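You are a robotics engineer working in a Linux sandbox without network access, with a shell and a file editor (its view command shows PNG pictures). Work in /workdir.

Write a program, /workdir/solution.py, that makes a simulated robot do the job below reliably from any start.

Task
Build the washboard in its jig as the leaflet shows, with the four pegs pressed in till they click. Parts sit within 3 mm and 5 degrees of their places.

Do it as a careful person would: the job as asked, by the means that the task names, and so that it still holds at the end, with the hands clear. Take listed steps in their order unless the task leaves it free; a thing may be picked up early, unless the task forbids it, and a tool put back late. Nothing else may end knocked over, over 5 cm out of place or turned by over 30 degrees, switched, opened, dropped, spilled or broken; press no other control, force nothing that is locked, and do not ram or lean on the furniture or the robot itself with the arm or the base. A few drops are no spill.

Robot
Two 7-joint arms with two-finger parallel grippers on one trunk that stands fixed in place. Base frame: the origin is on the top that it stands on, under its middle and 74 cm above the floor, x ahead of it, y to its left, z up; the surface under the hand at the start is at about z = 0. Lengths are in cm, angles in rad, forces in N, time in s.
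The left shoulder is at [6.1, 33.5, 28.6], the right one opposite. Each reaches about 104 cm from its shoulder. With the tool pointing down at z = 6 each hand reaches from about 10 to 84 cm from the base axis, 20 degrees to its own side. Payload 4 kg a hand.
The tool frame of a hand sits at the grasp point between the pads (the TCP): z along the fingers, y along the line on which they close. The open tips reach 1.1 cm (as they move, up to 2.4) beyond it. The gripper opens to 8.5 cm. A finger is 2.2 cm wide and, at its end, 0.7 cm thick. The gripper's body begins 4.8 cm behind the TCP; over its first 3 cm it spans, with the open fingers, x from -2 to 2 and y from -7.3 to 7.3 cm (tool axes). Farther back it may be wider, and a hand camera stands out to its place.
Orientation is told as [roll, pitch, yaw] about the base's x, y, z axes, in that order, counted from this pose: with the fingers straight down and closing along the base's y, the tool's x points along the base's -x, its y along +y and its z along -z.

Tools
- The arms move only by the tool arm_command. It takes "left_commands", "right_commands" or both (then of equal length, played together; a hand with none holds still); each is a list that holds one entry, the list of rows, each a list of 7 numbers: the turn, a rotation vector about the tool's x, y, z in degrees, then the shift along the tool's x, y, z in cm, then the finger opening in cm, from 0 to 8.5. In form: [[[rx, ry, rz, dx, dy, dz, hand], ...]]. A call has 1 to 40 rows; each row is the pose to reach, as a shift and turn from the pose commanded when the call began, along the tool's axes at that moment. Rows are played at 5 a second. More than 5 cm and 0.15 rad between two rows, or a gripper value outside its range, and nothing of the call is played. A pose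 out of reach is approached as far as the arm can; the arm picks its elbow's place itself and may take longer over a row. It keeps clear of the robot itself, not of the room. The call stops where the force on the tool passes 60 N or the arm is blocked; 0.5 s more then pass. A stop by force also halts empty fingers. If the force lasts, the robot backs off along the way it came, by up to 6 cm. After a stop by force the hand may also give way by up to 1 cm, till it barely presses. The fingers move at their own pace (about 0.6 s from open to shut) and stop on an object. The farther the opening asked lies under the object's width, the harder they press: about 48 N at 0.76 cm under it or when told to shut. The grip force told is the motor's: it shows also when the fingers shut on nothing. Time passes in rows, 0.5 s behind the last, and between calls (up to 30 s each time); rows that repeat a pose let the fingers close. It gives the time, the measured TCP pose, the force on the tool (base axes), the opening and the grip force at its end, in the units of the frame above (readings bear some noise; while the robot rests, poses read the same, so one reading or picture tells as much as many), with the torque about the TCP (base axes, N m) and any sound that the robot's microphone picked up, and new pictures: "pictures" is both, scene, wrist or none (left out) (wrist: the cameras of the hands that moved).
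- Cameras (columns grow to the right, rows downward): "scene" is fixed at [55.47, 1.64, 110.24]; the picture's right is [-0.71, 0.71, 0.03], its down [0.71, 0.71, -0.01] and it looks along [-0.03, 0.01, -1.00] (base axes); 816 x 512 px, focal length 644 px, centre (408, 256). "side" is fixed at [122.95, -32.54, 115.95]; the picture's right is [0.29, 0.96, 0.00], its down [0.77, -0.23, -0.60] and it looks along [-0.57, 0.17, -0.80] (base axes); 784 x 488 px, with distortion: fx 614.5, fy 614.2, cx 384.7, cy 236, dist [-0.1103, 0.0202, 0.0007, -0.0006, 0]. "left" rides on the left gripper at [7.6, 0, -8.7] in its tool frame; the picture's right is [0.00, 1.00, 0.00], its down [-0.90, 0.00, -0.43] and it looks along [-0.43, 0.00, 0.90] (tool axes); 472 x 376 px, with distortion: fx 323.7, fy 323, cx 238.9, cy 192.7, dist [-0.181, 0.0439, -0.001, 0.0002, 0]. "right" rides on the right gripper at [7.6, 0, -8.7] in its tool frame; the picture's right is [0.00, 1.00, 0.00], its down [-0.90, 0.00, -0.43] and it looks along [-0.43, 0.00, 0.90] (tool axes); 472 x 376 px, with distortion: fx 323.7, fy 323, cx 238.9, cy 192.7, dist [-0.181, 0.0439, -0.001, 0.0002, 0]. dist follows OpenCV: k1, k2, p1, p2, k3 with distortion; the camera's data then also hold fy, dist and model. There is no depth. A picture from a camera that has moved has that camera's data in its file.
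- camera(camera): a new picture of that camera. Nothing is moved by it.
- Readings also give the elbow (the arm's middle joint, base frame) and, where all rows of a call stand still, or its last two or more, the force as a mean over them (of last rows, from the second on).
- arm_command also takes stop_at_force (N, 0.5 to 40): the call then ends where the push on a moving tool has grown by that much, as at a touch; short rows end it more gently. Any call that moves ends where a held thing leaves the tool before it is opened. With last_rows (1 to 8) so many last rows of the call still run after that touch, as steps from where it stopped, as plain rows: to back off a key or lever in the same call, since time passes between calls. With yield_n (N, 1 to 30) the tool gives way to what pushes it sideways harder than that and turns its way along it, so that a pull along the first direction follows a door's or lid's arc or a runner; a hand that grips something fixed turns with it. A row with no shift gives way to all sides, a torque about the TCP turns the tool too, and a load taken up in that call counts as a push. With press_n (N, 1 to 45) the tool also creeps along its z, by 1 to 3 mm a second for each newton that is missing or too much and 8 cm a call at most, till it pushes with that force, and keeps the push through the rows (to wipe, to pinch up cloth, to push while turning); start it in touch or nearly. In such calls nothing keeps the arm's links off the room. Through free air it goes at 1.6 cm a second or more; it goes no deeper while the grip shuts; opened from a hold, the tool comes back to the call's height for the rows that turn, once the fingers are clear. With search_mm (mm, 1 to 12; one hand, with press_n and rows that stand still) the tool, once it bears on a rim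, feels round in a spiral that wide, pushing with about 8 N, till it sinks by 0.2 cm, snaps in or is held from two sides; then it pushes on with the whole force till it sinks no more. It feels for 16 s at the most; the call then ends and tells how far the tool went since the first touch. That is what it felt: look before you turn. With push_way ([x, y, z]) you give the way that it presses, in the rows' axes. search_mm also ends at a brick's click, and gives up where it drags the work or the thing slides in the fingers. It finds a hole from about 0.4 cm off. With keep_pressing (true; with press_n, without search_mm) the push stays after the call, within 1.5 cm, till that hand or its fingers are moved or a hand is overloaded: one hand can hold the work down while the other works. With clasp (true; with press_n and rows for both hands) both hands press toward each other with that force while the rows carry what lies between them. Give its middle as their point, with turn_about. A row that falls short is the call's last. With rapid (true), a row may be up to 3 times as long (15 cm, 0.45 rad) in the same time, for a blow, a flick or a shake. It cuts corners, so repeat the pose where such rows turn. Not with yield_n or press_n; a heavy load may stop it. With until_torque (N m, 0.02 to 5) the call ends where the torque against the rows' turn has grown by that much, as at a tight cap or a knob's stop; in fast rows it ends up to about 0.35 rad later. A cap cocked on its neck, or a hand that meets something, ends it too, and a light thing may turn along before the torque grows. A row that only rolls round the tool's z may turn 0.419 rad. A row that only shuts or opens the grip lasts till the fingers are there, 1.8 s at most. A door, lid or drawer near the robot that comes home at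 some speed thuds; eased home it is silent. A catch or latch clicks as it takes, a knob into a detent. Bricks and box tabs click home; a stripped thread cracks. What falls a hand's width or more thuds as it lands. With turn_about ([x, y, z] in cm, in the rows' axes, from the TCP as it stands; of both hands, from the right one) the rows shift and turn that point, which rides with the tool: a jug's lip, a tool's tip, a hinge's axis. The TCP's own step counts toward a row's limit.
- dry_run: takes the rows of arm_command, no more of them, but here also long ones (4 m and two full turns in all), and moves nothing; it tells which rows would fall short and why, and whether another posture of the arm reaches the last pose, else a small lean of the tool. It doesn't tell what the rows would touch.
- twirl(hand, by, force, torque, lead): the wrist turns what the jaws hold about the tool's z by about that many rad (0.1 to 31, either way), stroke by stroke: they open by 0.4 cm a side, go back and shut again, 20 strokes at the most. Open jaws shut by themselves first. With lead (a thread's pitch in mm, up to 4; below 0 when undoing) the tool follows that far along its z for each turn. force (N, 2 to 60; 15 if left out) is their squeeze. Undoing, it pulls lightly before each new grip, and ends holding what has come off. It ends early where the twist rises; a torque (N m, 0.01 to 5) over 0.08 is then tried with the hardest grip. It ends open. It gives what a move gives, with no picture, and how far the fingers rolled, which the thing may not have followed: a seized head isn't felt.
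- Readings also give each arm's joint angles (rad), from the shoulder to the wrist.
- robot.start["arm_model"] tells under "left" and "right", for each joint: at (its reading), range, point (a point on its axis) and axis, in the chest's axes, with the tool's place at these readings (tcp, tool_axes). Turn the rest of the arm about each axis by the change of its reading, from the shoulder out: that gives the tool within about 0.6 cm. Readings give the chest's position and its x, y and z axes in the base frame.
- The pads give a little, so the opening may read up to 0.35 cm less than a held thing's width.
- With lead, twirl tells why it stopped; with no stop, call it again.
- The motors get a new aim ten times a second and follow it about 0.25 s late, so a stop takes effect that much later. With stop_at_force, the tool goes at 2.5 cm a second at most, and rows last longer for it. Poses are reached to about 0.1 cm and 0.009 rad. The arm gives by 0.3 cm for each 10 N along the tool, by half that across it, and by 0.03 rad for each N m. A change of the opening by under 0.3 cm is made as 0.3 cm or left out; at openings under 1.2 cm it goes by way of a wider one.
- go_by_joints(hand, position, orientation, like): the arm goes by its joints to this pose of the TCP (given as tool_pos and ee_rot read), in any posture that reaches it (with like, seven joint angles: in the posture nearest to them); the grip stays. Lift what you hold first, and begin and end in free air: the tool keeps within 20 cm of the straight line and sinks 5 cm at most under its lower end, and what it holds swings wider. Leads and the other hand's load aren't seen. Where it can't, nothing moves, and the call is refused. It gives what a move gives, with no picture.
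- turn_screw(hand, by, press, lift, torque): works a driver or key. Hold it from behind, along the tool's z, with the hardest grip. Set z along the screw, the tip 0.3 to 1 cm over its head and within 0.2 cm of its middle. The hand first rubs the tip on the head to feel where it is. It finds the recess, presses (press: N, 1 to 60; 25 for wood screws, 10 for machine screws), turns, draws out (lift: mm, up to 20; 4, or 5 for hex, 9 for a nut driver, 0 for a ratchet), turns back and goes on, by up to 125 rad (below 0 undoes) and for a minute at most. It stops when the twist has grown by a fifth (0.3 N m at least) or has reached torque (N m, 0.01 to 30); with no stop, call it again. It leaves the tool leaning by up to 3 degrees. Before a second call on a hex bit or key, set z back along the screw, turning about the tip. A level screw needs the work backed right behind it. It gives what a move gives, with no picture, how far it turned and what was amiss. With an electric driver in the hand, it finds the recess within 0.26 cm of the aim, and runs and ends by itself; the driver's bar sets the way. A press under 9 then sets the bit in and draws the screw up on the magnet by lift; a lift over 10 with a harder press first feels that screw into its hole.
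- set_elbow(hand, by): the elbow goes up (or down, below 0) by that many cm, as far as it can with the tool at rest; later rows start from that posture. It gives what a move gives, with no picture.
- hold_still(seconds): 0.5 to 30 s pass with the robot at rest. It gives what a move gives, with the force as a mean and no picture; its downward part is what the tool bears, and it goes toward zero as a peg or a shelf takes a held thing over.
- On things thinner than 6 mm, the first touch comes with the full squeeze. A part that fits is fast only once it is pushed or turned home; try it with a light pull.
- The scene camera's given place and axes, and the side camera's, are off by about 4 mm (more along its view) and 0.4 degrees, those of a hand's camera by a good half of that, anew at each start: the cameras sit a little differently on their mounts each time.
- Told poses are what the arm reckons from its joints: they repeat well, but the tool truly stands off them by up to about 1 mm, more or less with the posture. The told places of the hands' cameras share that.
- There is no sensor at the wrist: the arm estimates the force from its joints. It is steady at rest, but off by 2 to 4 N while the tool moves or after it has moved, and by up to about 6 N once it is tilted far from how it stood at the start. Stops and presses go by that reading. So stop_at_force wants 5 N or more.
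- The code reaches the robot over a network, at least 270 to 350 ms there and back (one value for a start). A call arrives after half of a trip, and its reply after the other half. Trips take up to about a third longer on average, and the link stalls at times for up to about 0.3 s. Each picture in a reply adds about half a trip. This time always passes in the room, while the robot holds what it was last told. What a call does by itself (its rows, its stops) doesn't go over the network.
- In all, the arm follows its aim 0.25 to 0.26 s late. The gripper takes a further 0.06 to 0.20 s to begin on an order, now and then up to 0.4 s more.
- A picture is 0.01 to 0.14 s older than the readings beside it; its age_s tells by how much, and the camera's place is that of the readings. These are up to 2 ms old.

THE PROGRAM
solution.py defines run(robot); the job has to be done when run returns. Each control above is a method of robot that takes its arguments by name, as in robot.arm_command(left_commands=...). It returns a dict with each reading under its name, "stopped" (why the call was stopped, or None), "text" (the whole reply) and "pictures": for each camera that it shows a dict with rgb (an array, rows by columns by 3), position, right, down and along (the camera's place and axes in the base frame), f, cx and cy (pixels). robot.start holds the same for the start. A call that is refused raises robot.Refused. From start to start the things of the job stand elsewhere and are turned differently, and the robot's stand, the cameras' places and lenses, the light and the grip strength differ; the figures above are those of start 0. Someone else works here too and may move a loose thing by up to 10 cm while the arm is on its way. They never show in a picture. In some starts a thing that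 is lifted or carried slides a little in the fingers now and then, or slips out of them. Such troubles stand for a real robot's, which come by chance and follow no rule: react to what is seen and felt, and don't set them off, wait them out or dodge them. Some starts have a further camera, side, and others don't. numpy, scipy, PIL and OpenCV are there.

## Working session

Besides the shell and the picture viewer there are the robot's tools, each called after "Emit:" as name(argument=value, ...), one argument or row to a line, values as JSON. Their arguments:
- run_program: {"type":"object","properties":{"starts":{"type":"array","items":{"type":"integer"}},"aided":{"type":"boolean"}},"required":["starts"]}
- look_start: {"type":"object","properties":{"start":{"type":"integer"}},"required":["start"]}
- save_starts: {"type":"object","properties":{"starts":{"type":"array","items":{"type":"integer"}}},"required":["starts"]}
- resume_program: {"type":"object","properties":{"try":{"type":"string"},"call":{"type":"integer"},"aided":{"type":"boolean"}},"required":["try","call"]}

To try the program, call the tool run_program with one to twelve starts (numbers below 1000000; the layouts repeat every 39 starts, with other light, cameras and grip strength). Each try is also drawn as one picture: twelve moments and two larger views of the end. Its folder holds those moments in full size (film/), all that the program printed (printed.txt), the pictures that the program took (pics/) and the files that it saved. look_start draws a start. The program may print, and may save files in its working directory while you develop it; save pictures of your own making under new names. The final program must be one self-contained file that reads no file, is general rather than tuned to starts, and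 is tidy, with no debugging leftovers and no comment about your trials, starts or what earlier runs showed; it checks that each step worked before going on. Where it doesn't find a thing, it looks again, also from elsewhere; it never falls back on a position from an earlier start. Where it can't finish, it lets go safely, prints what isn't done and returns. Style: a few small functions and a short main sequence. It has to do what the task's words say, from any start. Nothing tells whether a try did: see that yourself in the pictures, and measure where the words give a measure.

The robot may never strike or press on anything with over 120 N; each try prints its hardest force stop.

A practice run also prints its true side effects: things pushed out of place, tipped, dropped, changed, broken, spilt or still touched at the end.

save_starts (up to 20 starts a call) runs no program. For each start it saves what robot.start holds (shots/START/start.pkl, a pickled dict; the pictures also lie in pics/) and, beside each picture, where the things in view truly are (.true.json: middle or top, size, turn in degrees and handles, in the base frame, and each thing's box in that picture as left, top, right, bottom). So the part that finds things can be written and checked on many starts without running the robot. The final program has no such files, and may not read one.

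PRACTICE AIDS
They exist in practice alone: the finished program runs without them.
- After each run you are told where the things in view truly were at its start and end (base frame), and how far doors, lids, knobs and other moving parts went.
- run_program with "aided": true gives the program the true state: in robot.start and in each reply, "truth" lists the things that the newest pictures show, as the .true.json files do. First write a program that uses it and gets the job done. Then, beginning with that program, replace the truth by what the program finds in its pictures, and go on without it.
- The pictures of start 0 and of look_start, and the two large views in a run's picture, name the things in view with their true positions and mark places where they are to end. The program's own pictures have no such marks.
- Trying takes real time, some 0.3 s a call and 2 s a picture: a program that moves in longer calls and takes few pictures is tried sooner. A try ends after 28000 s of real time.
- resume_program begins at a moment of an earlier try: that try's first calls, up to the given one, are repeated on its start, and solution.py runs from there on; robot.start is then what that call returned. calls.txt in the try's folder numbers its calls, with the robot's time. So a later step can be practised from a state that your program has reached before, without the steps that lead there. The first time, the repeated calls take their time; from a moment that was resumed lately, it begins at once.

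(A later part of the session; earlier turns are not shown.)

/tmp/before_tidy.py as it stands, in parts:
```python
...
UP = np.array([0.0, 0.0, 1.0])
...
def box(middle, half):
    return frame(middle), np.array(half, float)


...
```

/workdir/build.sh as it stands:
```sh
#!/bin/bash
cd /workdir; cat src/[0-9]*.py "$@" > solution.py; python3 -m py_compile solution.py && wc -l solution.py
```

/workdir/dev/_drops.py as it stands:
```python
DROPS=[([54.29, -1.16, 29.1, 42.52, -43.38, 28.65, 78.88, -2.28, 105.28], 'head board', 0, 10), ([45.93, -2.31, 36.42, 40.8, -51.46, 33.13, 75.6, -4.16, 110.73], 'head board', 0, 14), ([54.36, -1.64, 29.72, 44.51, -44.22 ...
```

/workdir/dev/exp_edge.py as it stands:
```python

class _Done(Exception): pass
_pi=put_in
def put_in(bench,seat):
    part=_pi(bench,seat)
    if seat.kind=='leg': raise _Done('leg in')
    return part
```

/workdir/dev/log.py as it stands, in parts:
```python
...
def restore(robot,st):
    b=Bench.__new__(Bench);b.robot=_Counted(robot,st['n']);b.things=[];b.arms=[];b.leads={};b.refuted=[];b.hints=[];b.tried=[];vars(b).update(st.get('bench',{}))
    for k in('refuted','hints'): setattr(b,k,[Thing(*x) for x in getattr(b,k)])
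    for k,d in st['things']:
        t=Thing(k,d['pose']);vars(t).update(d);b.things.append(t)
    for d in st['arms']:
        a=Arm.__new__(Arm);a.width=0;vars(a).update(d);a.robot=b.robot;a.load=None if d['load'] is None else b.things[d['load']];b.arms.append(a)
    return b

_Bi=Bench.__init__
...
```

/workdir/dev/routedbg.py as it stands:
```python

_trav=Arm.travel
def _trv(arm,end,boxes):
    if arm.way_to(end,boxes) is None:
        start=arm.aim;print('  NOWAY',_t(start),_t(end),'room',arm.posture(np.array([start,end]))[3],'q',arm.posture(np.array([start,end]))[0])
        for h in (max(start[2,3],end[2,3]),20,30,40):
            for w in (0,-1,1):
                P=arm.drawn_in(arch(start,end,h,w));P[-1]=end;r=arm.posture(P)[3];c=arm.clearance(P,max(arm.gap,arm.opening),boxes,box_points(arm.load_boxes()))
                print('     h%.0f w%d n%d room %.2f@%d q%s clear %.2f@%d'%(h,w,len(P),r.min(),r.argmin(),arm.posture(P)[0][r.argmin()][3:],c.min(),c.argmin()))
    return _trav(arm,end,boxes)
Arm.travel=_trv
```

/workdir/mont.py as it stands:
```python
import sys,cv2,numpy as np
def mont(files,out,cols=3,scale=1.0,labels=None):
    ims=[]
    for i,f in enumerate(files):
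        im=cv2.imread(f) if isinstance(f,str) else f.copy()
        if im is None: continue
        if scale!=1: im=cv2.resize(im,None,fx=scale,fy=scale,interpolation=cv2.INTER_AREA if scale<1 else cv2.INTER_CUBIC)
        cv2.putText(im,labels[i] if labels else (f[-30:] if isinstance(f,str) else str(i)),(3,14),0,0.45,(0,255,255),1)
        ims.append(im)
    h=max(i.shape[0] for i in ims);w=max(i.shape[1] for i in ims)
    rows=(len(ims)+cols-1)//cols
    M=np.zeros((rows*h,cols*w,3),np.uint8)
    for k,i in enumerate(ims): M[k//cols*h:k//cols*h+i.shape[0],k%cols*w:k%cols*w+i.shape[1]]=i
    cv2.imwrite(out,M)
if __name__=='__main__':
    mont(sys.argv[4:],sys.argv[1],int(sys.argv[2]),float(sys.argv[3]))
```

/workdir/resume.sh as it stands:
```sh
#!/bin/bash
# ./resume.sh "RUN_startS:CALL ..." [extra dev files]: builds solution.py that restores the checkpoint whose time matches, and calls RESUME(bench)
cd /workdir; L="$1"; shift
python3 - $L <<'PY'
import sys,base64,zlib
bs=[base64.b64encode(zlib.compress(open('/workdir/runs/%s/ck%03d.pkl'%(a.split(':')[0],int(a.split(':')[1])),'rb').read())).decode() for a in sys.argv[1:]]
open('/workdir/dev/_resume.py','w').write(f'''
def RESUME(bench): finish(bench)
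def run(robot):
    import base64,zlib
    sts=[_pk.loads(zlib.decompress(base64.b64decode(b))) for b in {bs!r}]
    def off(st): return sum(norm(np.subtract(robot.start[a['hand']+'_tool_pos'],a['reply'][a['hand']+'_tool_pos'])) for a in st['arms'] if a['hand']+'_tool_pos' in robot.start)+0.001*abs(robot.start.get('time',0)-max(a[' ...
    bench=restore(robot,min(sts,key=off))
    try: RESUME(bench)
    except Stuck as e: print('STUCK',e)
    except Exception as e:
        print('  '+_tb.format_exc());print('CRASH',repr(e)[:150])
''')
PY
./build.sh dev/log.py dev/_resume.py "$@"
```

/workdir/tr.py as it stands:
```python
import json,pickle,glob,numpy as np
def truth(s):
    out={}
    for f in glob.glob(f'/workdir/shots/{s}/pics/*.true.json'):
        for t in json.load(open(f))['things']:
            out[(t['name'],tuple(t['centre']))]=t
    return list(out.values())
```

Emit:
resume_program(
  try="029_start2",
  call=58,
)

```text
start 2: the program ran to its end; ended at 214 s after 42 calls; force stops 0; side effects: none; picture: runs/035_start2/film.png
truly, at the start (base frame, cm): washboard jig middle [46.0, -3.0, 1.0], turned 90.0 degrees; washboard leg middle [66.2, -5.3, 1.8], turned -92.0 degrees; washboard leg middle [58.5, -1.3, 1.8], turned 93.0 degrees; washboard rail middle [59.1, -36.2, 9.4], turned 90.0 degrees; washboard rail middle [52.7, -36.2, 9.4], turned 90.0 degrees; washboard rail middle [46.3, -36.2, 9.4], turned 90.0 degrees; washboard rail middle [39.9, -36.2, 9.4], turned 90.0 degrees; head board middle [52.6, 29.4, 7.3], turned 87.0 degrees; ribbed panel middle [44.4, 29.9, 7.3], turned 87.0 degrees; peg middle [60.0, -31.6, 1.7], turned -130.0 degrees; peg middle [52.7, -29.4, 2.2], turned 90.0 degrees; peg middle [37.3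, -23.5, 1.0], turned -27.0 degrees; peg middle [39.9, -29.4, 2.2], turned 90.0 degrees; rail board middle [49.5, -33.0, 1.5], turned 90.0 degrees; washboard leaflet middle [20.6, 1.0, 13.3], turned 97.0 degrees; leg board middle [61.7, -1.1, 0.4], turned 93.0 degrees
truly, at the end (base frame, cm): washboard jig middle [46.0, -3.0, 1.0], turned 90.0 degrees; washboard leg middle [66.2, -5.3, 1.8], turned -92.0 degrees; washboard leg middle [51.9, -3.4, 1.6], turned 93.0 degrees; washboard rail middle [59.1, -36.2, 9.4], turned 90.0 degrees; washboard rail middle [52.7, -36.2, 9.4], turned 90.0 degrees; washboard rail middle [46.3, -36.2, 9.4], turned 90.0 degrees; washboard rail middle [39.9, -36.2, 9.4], turned 90.0 degrees; head board middle [52.6, 29.4, 7.3], turned 87.0 degrees; ribbed panel middle [44.4, 29.9, 7.3], turned 87.0 degrees; peg middle [60.0, -31.6, 1.7], turned -130.0 degrees; peg middle [52.7, -29.4, 2.2], turned 90.0 degrees; peg middle [37.3, -23.5, 1.0], turned -27.0 degrees; peg middle [39.9, -29.4, 2.2], turned 90.0 degrees; leg board middle [61.7, -1.1, 0.4], turned 93.0 degrees; panel board middle [48.4, 29.7, 1.6], turned 87.0 degrees; rail board middle [49.5, -33.0, 1.5], turned 90.0 degrees
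CRASH AttributeError("'Bench' object has no attribute 'bases'")
```

Emit:
resume_program(
  try="034_start183",
  call=471,
)

```text
start 183: the program ran to its end; ended at 951 s after 40 calls; force stops 0; side effects: none; picture: runs/036_start183/film.png
truly, at the start (base frame, cm): washboard jig middle [46.0, -3.0, 1.0], turned 90.0 degrees; washboard leg middle [63.8, 7.5, 1.8], turned 92.0 degrees; washboard leg middle [56.5, 1.0, 1.8], turned 90.0 degrees; washboard rail middle [59.1, -36.2, 9.4], turned 90.0 degrees; washboard rail middle [52.7, -36.2, 9.4], turned 90.0 degrees; washboard rail middle [46.3, -36.2, 9.4], turned 90.0 degrees; washboard rail middle [39.9, -36.2, 9.4], turned 90.0 degrees; head board middle [52.2, 29.0, 7.3], turned 90.0 degrees; ribbed panel middle [44.0, 29.0, 7.3], turned 90.0 degrees; peg middle [56.4, -32.1, 1.8], turned 161.0 degrees; peg middle [62.7, -32.2, 1.0], turned 49.0 degrees; peg middle [37.9, -22.3, 1.0], turned 30.0 degrees; peg middle [39.9, -29.4, 2.2], turned 90.0 degrees; rail board middle [49.5, -33.0, 1.5], turned 90.0 degrees; washboard leaflet middle [20.8, 2.1, 13.3], turned 85.0 degrees; leg board middle [59.3, -3.4, 0.4], turned 87.0 degrees
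truly, at the end (base frame, cm): washboard jig middle [46.0, -3.0, 1.0], turned 90.0 degrees; washboard leg middle [62.5, 7.9, 2.4], turned 79.0 degrees; washboard leg middle [46.1, -3.0, 2.0], turned 90.0 degrees; washboard rail middle [46.1, -11.0, 9.5], turned 92.0 degrees; washboard rail middle [46.1, -18.3, 9.5], turned -90.0 degrees; washboard rail middle [46.1, -6.1, 9.5], turned -90.0 degrees; washboard rail middle [46.1, 7.4, 9.5], turned -90.0 degrees; head board middle [46.1, -14.7, 9.5], turned 90.0 degrees; ribbed panel middle [46.2, 0.6, 9.5], turned 90.0 degrees; peg middle [56.2, -32.6, 1.8], turned -112.0 degrees; peg middle [62.7, -32.2, 1.0], turned 49.0 degrees; peg middle [37.9, -22.3, 1.0], turned 30.0 degrees; peg middle [39.9, -29.4, 2.2], turned 90.0 degrees; panel board middle [48.0, 29.0, 1.6], turned 90.0 degrees; rail board middle [49.5, -33.0, 1.5], turned 90.0 degrees; leg board middle [59.3, -3.4, 0.4], turned 87.0 degrees
CRASH AttributeError("'Bench' object has no attribute 'bases'")
```

```bash
cd /workdir; python3 - <<'EOF'
s=open('dev/log.py').read()
a="b.arms.append(a)\n    return b"
assert a in s
open('dev/log.py','w').write(s.replace(a,"b.arms.append(a)\n    b.bases=[box((*place[:2],15),(5.5,5.5,15)) for place in (0*UP,*(arm.shoulder for arm in b.arms))]\n    return b"))
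EOF
./resume.sh "034_start183:471 029_start2:58" dev/exp_edge.py
```

```text
2098 solution.py
```

Emit:
resume_program(
  try="029_start2",
  call=58,
)

```text
start 2: the program ran to its end; ended at 439 s after 137 calls; force stops 0; side effects: none; picture: runs/037_start2/film.png
truly, at the start (base frame, cm): washboard jig middle [46.0, -3.0, 1.0], turned 90.0 degrees; washboard leg middle [66.2, -5.3, 1.8], turned -92.0 degrees; washboard leg middle [58.5, -1.3, 1.8], turned 93.0 degrees; washboard rail middle [59.1, -36.2, 9.4], turned 90.0 degrees; washboard rail middle [52.7, -36.2, 9.4], turned 90.0 degrees; washboard rail middle [46.3, -36.2, 9.4], turned 90.0 degrees; washboard rail middle [39.9, -36.2, 9.4], turned 90.0 degrees; head board middle [52.6, 29.4, 7.3], turned 87.0 degrees; ribbed panel middle [44.4, 29.9, 7.3], turned 87.0 degrees; peg middle [60.0, -31.6, 1.7], turned -130.0 degrees; peg middle [52.7, -29.4, 2.2], turned 90.0 degrees; peg middle [37.3, -23.5, 1.0], turned -27.0 degrees; peg middle [39.9, -29.4, 2.2], turned 90.0 degrees; rail board middle [49.5, -33.0, 1.5], turned 90.0 degrees; washboard leaflet middle [20.6, 1.0, 13.3], turned 97.0 degrees; leg board middle [61.7, -1.1, 0.4], turned 93.0 degrees
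truly, at the end (base frame, cm): 
the leg stood on edge
CRASH _Done('leg in')
```

Emit:
resume_program(
  try="034_start183",
  call=471,
)

```text
start 183: the program ran to its end; ended at 1182 s after 143 calls; force stops 0; side effects: none; picture: runs/038_start183/film.png
truly, at the start (base frame, cm): washboard jig middle [46.0, -3.0, 1.0], turned 90.0 degrees; washboard leg middle [63.8, 7.5, 1.8], turned 92.0 degrees; washboard leg middle [56.5, 1.0, 1.8], turned 90.0 degrees; washboard rail middle [59.1, -36.2, 9.4], turned 90.0 degrees; washboard rail middle [52.7, -36.2, 9.4], turned 90.0 degrees; washboard rail middle [46.3, -36.2, 9.4], turned 90.0 degrees; washboard rail middle [39.9, -36.2, 9.4], turned 90.0 degrees; head board middle [52.2, 29.0, 7.3], turned 90.0 degrees; ribbed panel middle [44.0, 29.0, 7.3], turned 90.0 degrees; peg middle [56.4, -32.1, 1.8], turned 161.0 degrees; peg middle [62.7, -32.2, 1.0], turned 49.0 degrees; peg middle [37.9, -22.3, 1.0], turned 30.0 degrees; peg middle [39.9, -29.4, 2.2], turned 90.0 degrees; rail board middle [49.5, -33.0, 1.5], turned 90.0 degrees; washboard leaflet middle [20.8, 2.1, 13.3], turned 85.0 degrees; leg board middle [59.3, -3.4, 0.4], turned 87.0 degrees
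truly, at the end (base frame, cm): washboard jig middle [46.0, -3.0, 1.0], turned 90.0 degrees; washboard leg middle [46.1, -3.0, 17.0], turned 90.0 degrees; washboard leg middle [46.1, -3.0, 2.0], turned 90.0 degrees; washboard rail middle [46.1, -11.0, 9.5], turned 92.0 degrees; washboard rail middle [46.1, -18.3, 9.5], turned -90.0 degrees; washboard rail middle [46.1, -6.1, 9.5], turned -90.0 degrees; washboard rail middle [46.1, 7.4, 9.5], turned -90.0 degrees; head board middle [46.1, -14.7, 9.5], turned 90.0 degrees; ribbed panel middle [46.2, 0.6, 9.5], turned 90.0 degrees; peg middle [56.2, -32.6, 1.8], turned -112.0 degrees; peg middle [62.7, -32.2, 1.0], turned 49.0 degrees; peg middle [37.9, -22.3, 1.0], turned 30.0 degrees; peg middle [39.9, -29.4, 2.2], turned 90.0 degrees; washboard leaflet middle [20.7, 2.1, 13.3], turned 85.0 degrees; leg board middle [59.3, -3.4, 0.4], turned 87.0 degrees; rail board middle [49.5, -33.0, 1.5], turned 90.0 degrees
the leg stood on edge
CRASH _Done('leg in')
```

```bash
cd /workdir; ./build.sh; for r in 037_start2 038_start183; do grep -n -B9 -A1 "stood on edge" runs/$r/log.txt | cut -c1-190; grep "INHAND\|#### " runs/$r/log.txt | cut -c1-150 | head -12; done
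```

```text
1940 solution.py
49-  t246 l n8 [53.34 5.50 32.79 | lean 0.4 -0.0 yaw -141.9] err[0.01 -0.07 0.04|0.3 0.3 0.3] F[-0.3, -0.2, 1.3] T[0.15, -0.12, 0.16] gap 0.00/28 q3=0.1 q7=-1.2  
50-  t249 l n8 [51.55 1.29 32.81 | lean 0.2 -0.3 yaw 159.1] err[-0.06 -0.07 0.02|0.3 0.2 0.2] F[0.2, 0.5, 1.0] T[0.1, 0.01, 0.1] gap 0.00/27 q3=-0.1 q7=-0.3  
51-  t251 l n8 [49.76 -2.98 32.84 | lean 0.2 0.0 yaw 100.0] err[-0.05 0.03 -0.01|0.0 -0.2 0.3] F[0.1, -0.1, 1.0] T[0.0, 0.09, 0.15] gap 0.00/27 q3=-0.3 q7=0.6  
52-  t252 set_elbow left q3=-0.34 [49.76, -2.97, 32.82] [28.52, 20.01, 61.7] None left hand out of reach, approached as far as the arm can: row 1
53-  t255 l n12 [49.61 -3.48 7.89 | lean 0.2 0.1 yaw 92.7] err[-0.07 -0.04 0.01|-0.1 -0.2 0.2] F[0.9, 1.3, 0.6] T[-0.09, 0.15, -0.02] gap 0.00/28 q3=-0.3 q7=0.6  
54-  t257 set_elbow left q3=-0.17 [49.6, -3.48, 7.9] [32.08, 15.6, 56.6] None left hand out of reach, approached as far as the arm can: row 1
55-  t261 l n14 [49.58 -3.48 3.87 | lean 0.2 0.1 yaw 92.7] err[-0.07 -0.01 0.03|-0.1 -0.2 0.2] F[0.5, 0.6, 0.3] T[0.02, -0.02, 0.18] gap 0.00/27 q3=-0.2 q7=0.7 {'stop_at_force': 8} 
56-  t262 l n3 [50.21 -3.45 3.88 | lean 0.2 0.1 yaw 92.7] err[-0.07 -0.04 0.02|-0.1 -0.2 0.2] F[0.2, -0.2, 0.8] T[0.04, -0.07, 0.11] gap 0.00/27 q3=-0.1 q7=0.7 {'stop_at_force': 8} 
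57-  t265 l n9 [52.18 -3.31 5.65 | lean 0.1 0.1 yaw 92.7] err[-0.11 -0.02 0.05|-0.1 -0.1 0.2] F[0.3, 0.6, 0.7] T[0.04, 0.09, -0.01] gap 0.00/27 q3=-0.1 q7=0.8 {'stop_at_force': 8} 
58:the leg stood on edge
59-  t266 l n3 [52.21 -3.31 5.66 | lean 0.1 0.1 yaw 93.2] err[-0.11 -0.05 0.04|-0.1 -0.1 -0.3] F[0.5, 1.0, 0.6] T[0.1, 0.11, 0.1] gap 1.20/0 q3=-0.1 q7=0.8  
#### survey
#### put_in leg
#### survey
#### put_in leg
    fit#29 leg INHAND  views [31] sup 0.81 -> [54.17 -3.34 1.50 | -12.1 -13.1 92.6] delta [-0.01 0.02 0.10 | -0.0 -0.1 -0.3]
    fit#30 leg INHAND  views [32] sup 0.85 -> [54.20 -3.33 5.52 | -12.2 -13.0 92.6] delta [0.00 -0.00 -0.01 | 0.0 0.1 -0.0]
    fit#32 leg INHAND  views [35] sup 0.95 -> [41.84 -3.11 6.25 | 0.3 -0.1 89.8] delta [-0.00 -0.00 0.01 | 0.0 0.0 0.0]
    fit#33 leg INHAND  views [36] sup 1.00 -> [45.90 -3.04 5.70 | 0.4 -0.1 89.9] delta [0.00 0.00 0.00 | 0.0 -0.1 0.0]
    fit#34 leg INHAND  views [37] sup 1.00 -> [45.90 -3.09 2.59 | 0.1 -0.2 90.1] delta [0.00 -0.00 -0.00 | 0.0 0.1 0.0]
    fit#35 leg INHAND  views [38] sup 0.78 -> [45.92 -3.08 2.12 | -0.2 -0.1 90.1] delta [0.01 0.00 0.01 | 0.0 0.2 0.0]
45-#### put_in leg
46-  t983 l n8 [62.70 17.56 32.75 | lean 0.1 -0.2 yaw -111.4] err[0.04 0.03 0.03|-0.1 0.1 -0.1] F[-0.1, 0.1, -0.3] T[-0.11, 0.03, -0.05] gap 0.00/26 q3=0.2 q7=-1.4  
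47-  t986 l n8 [61.82 14.62 32.75 | lean 0.1 -0.1 yaw -170.2] err[0.05 -0.06 0.03|0.0 0.1 -0.2] F[1.2, -1.2, 0.2] T[0.09, 0.13, -0.12] gap 0.00/26 q3=-0.0 q7=-0.5  
48-  t988 l n8 [60.84 11.95 32.80 | lean 0.0 -0.4 yaw 130.8] err[-0.06 -0.14 -0.02|0.3 0.2 -0.0] F[0.3, -1.5, 0.2] T[0.13, 0.02, -0.08] gap 0.00/27 q3=-0.2 q7=0.4  
49-  t992 l n18 [64.99 7.42 8.67 | lean 0.0 0.0 yaw 79.4] err[-0.08 -0.12 -0.01|0.0 0.0 -0.1] F[-0.2, 0.0, 0.1] T[-0.14, -0.13, -0.07] gap 0.00/26 q3=-0.3 q7=1.2  
50-  t994 set_elbow left q3=-0.19 [64.94, 7.43, 8.69] [39.58, 22.0, 51.38] None left hand out of reach, approached as far as the arm can: row 1
51-  t998 l n14 [64.94 7.41 4.70 | lean 0.0 0.0 yaw 79.4] err[-0.06 -0.07 -0.04|0.0 0.0 -0.1] F[0.2, 0.4, 1.1] T[-0.3, 0.05, 0.05] gap 0.00/26 q3=-0.2 q7=1.2 {'stop_at_force': 8} 
52-  t999 l n2 [64.34 7.56 4.63 | lean 0.0 0.0 yaw 79.4] err[-0.09 -0.05 0.03|0.0 0.0 -0.1] F[1.3, -0.2, 0.9] T[-0.02, 0.13, -0.02] gap 0.00/26 q3=-0.2 q7=1.2 {'stop_at_force': 8} 
53-  t1002 l n9 [62.39 7.92 6.47 | lean -0.0 -0.1 yaw 79.4] err[-0.08 -0.07 -0.01|0.1 -0.0 -0.1] F[1.2, -0.4, 0.2] T[-0.05, 0.16, -0.15] gap 0.00/27 q3=-0.2 q7=1.2 {'stop_at_force': 8} 
54:the leg stood on edge
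55-  t1003 l n3 [62.40 7.93 6.43 | lean -0.0 -0.1 yaw 79.4] err[-0.10 -0.08 0.03|0.1 -0.0 -0.1] F[1.1, -0.3, 0.0] T[-0.04, 0.15, -0.15] gap 1.20/0 q3=-0.2 q7=1.2  
#### survey
#### put_in leg
#### survey
#### put_in leg
    fit#25 leg INHAND  views [30] sup 0.97 -> [59.59 8.32 1.76 | -0.5 -0.2 78.8] delta [0.05 0.03 -0.00 | -0.0 -0.0 -0.1]
    fit#26 leg INHAND  views [31] sup 0.73 -> [59.64 8.22 5.73 | -0.5 -0.2 78.8] delta [0.00 -0.00 -0.04 | 0.0 -0.1 -0.0]
    fit#31 leg INHAND  views [40] sup 0.74 -> [50.10 -14.33 21.54 | -0.1 -0.2 90.1] delta [0.01 0.01 -0.35 | -0.0 -0.1 0.1]
    fit#32 leg INHAND  views [41] sup 0.84 -> [46.14 -3.11 21.40 | -0.1 -0.1 90.1] delta [-0.00 0.00 -0.00 | 0.0 0.0 0.0]
    fit#33 leg INHAND  views [42] sup 0.99 -> [46.10 -3.15 18.24 | 0.1 -0.1 90.0] delta [0.00 0.00 0.00 | -0.0 -0.1 -0.0]
    fit#34 leg INHAND  views [43] sup 0.98 -> [46.17 -3.18 17.45 | 0.1 -0.2 90.0] delta [0.00 -0.00 -0.00 | 0.0 -0.0 -0.0]
```

View /workdir/runs/037_start2/film.png

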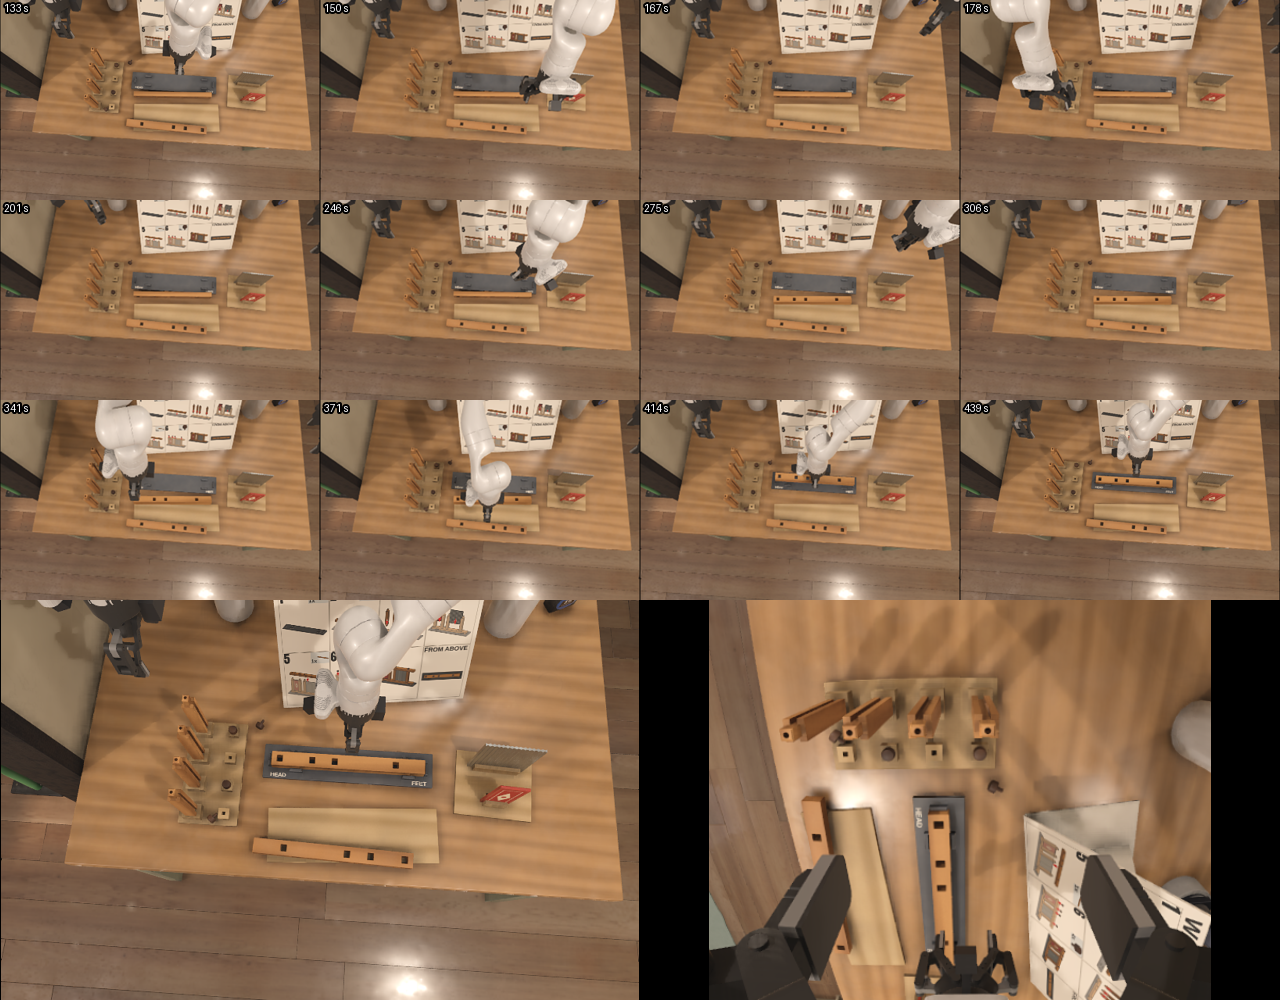

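```bash
cd /workdir; rm -rf src_good3; cp -r src src_good3; cp solution.py sol_edge.py; for s in 7 9 19; do grep "dev: dropping" runs/029_start$s/log.txt; grep "ribbed panel" runs/029_start$s/log.txt | grep "fit#" | tail -2 | cut -c1-170; done; grep "ribbed panel" runs/033_start157/log.txt | grep "fit#" | tail -2 | cut -c1-170; cat dev/exp_drop.py mkdrop.py; python3 - <<'EOF'
import cv2,glob
from mont import mont
mont([cv2.imread(sorted(glob.glob(f'runs/{r}/film/*.png'))[-1]) for r in('029_start7','029_start9','029_start19','033_start157')],'v/a.png',2,1,['7','9','19','157'])
EOF
```

```text
dev: dropping the ribbed panel at [43.23 22.49 27.37]
    fit#103 ribbed panel BEST views [141, 142, 143] sup 0.20 -> [6.98 28.64 7.21 | 2.0 -2.7 161.1] delta [-0.15 0.85 0.02 | 6.0 -0.2 -11.7]
    fit#128 ribbed panel BEST views [170, 171, 172] sup 0.15 -> [5.59 47.82 7.25 | 2.0 4.6 131.0] delta [-0.17 -1.31 -0.02 | 2.6 -0.0 0.6]
dev: dropping the ribbed panel at [24.46  7.48 27.33]
    fit#142 ribbed panel  views [164, 165, 166, 167, 168, 169, 170, 171, 172, 173] sup 0.43 -> [-1.23 1.75 7.34 | 0.9 -6.9 -179.3] delta [-0.00 -0.02 -0.00 | 0.1 -0.0 0.4
    fit#155 ribbed panel  views [174, 175, 176, 177, 178, 179, 180, 181, 182, 183] sup 0.46 -> [-1.32 1.71 7.34 | 0.9 -7.0 -179.6] delta [0.09 0.04 0.00 | 0.0 -0.0 -0.3]
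dev: dropping the ribbed panel at [42.11 11.59 27.28]
    fit#137 ribbed panel  views [158, 159, 160, 161, 162, 163, 164, 165, 166, 167] sup 0.61 -> [35.93 13.67 1.02 | 60.2 74.0 80.2] delta [0.05 0.03 -0.00 | -0.9 0.1 0.6]
    fit#138 ribbed panel BEST views [168, 169, 170] sup 0.82 -> [35.99 13.61 1.03 | 59.2 75.3 78.3] delta [-0.07 0.00 0.04 | 0.7 0.0 -2.0]
    fit#364 ribbed panel  views [454, 455, 456, 457, 458, 459, 460, 461, 462, 463] sup 0.66 -> [37.74 -6.81 0.97 | 60.7 71.9 77.7] delta [0.03 0.01 0.01 | -0.2 -0.3 0.1]
    fit#376 ribbed panel  views [467, 468, 469, 470, 471, 472, 473, 474, 475, 476] sup 0.64 -> [37.71 -6.88 0.93 | 61.2 72.4 77.9] delta [-0.06 -0.03 -0.04 | 0.5 0.3 0.4]

# ======== DEV: let go of one part on its way. DROPS maps a layout (x, y of the jig and first peg are not known) -> chosen by a hash of the start picture
_DROP={}
_play2=Arm.play
def _dropplay(self,poses,**o):
    if self.load and _DROP.get('kind')==self.load.kind and not o and len(poses)>3 and _DROP.get('armed'):
        if _DROP['rows']>=len(poses): _DROP['rows']-=len(poses)
        else:
            k=_DROP['rows'];_DROP.clear()
            if k: _play2(self,poses[:k])
            print('dev: dropping the',self.load.kind,'at',self.load.pose[:3,3])
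            self.opening=self.width+1.5;_play2(self,[self.aim]*4);self.opening=0;return _play2(self,[self.aim]*5)
    return _play2(self,poses,**o)
Arm.play=_dropplay
_pick2=pick
def pick(bench,c):
    _pick2(bench,c)
    if _DROP.get('kind')==c.part.kind:
        _DROP['skip']-=1;_DROP['armed']=_DROP['skip']<0
_run2=run
def run(robot):
    p=np.r_[robot.start['left_tool_pos'],robot.start['right_tool_pos'],robot.start['pictures']['scene']['position']]
    key=min(DROPS,key=lambda d:norm(np.subtract(d[0],p)))
    _DROP.update(kind=key[1],skip=key[2],rows=key[3]);_run2(robot)
"""mkdrop.py START:KIND:SKIP:ROWS ... -> dev/_drops.py (needs shots/START)"""
import sys,pickle,numpy as np
out=[]
for a in sys.argv[1:]:
    s,k,skip,rows=a.split(':');st=pickle.load(open(f'/workdir/shots/{s}/start.pkl','rb'))
    out.append((np.r_[st['left_tool_pos'],st['right_tool_pos'],st['pictures']['scene']['position']].tolist(),k.replace('_',' '),int(skip),int(rows)))
open('/workdir/dev/_drops.py','w').write('DROPS=%r\n'%out)
```

View /workdir/v/a.png

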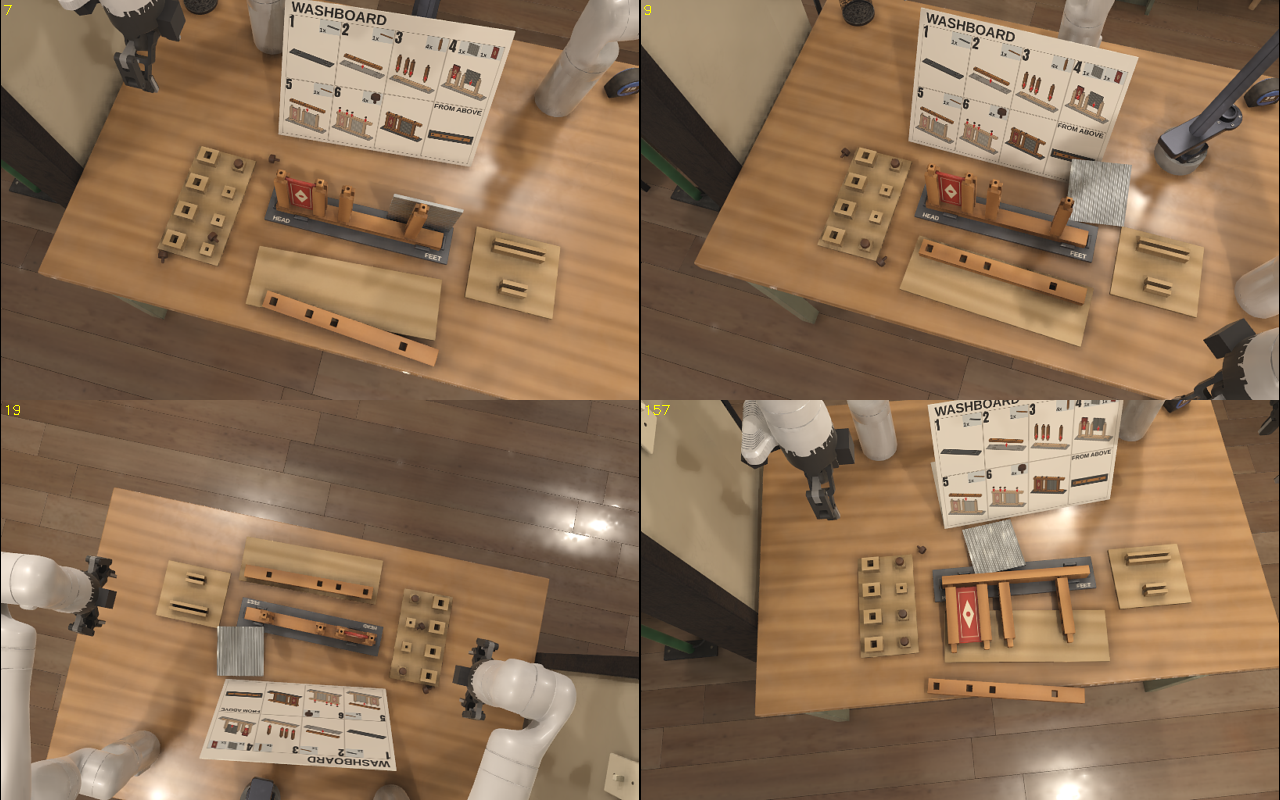

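```bash
cd /workdir; ./build.sh; OMP_NUM_THREADS=1 timeout 500 python3 smoke.py 2 5 2>&1 | tail -3; ./build.sh dev/log.py
```

```text
1940 solution.py
src:660: UserWarning: Gimbal lock detected. Setting third angle to zero since it is not possible to uniquely determine all angles.
2: t1061 n583 cpu25 lle rra rra rra rra lhe lri rle rpe90 down lpe75 rpe0 rpe90 down lpe75 rpe0 | OK
5: t1014 n561 cpu23 lle rra rra rra rra rhe rri rle rpe0 rpe120 down lpe90 rpe105 down lpe75 rpe0 | OK
2080 solution.py
```

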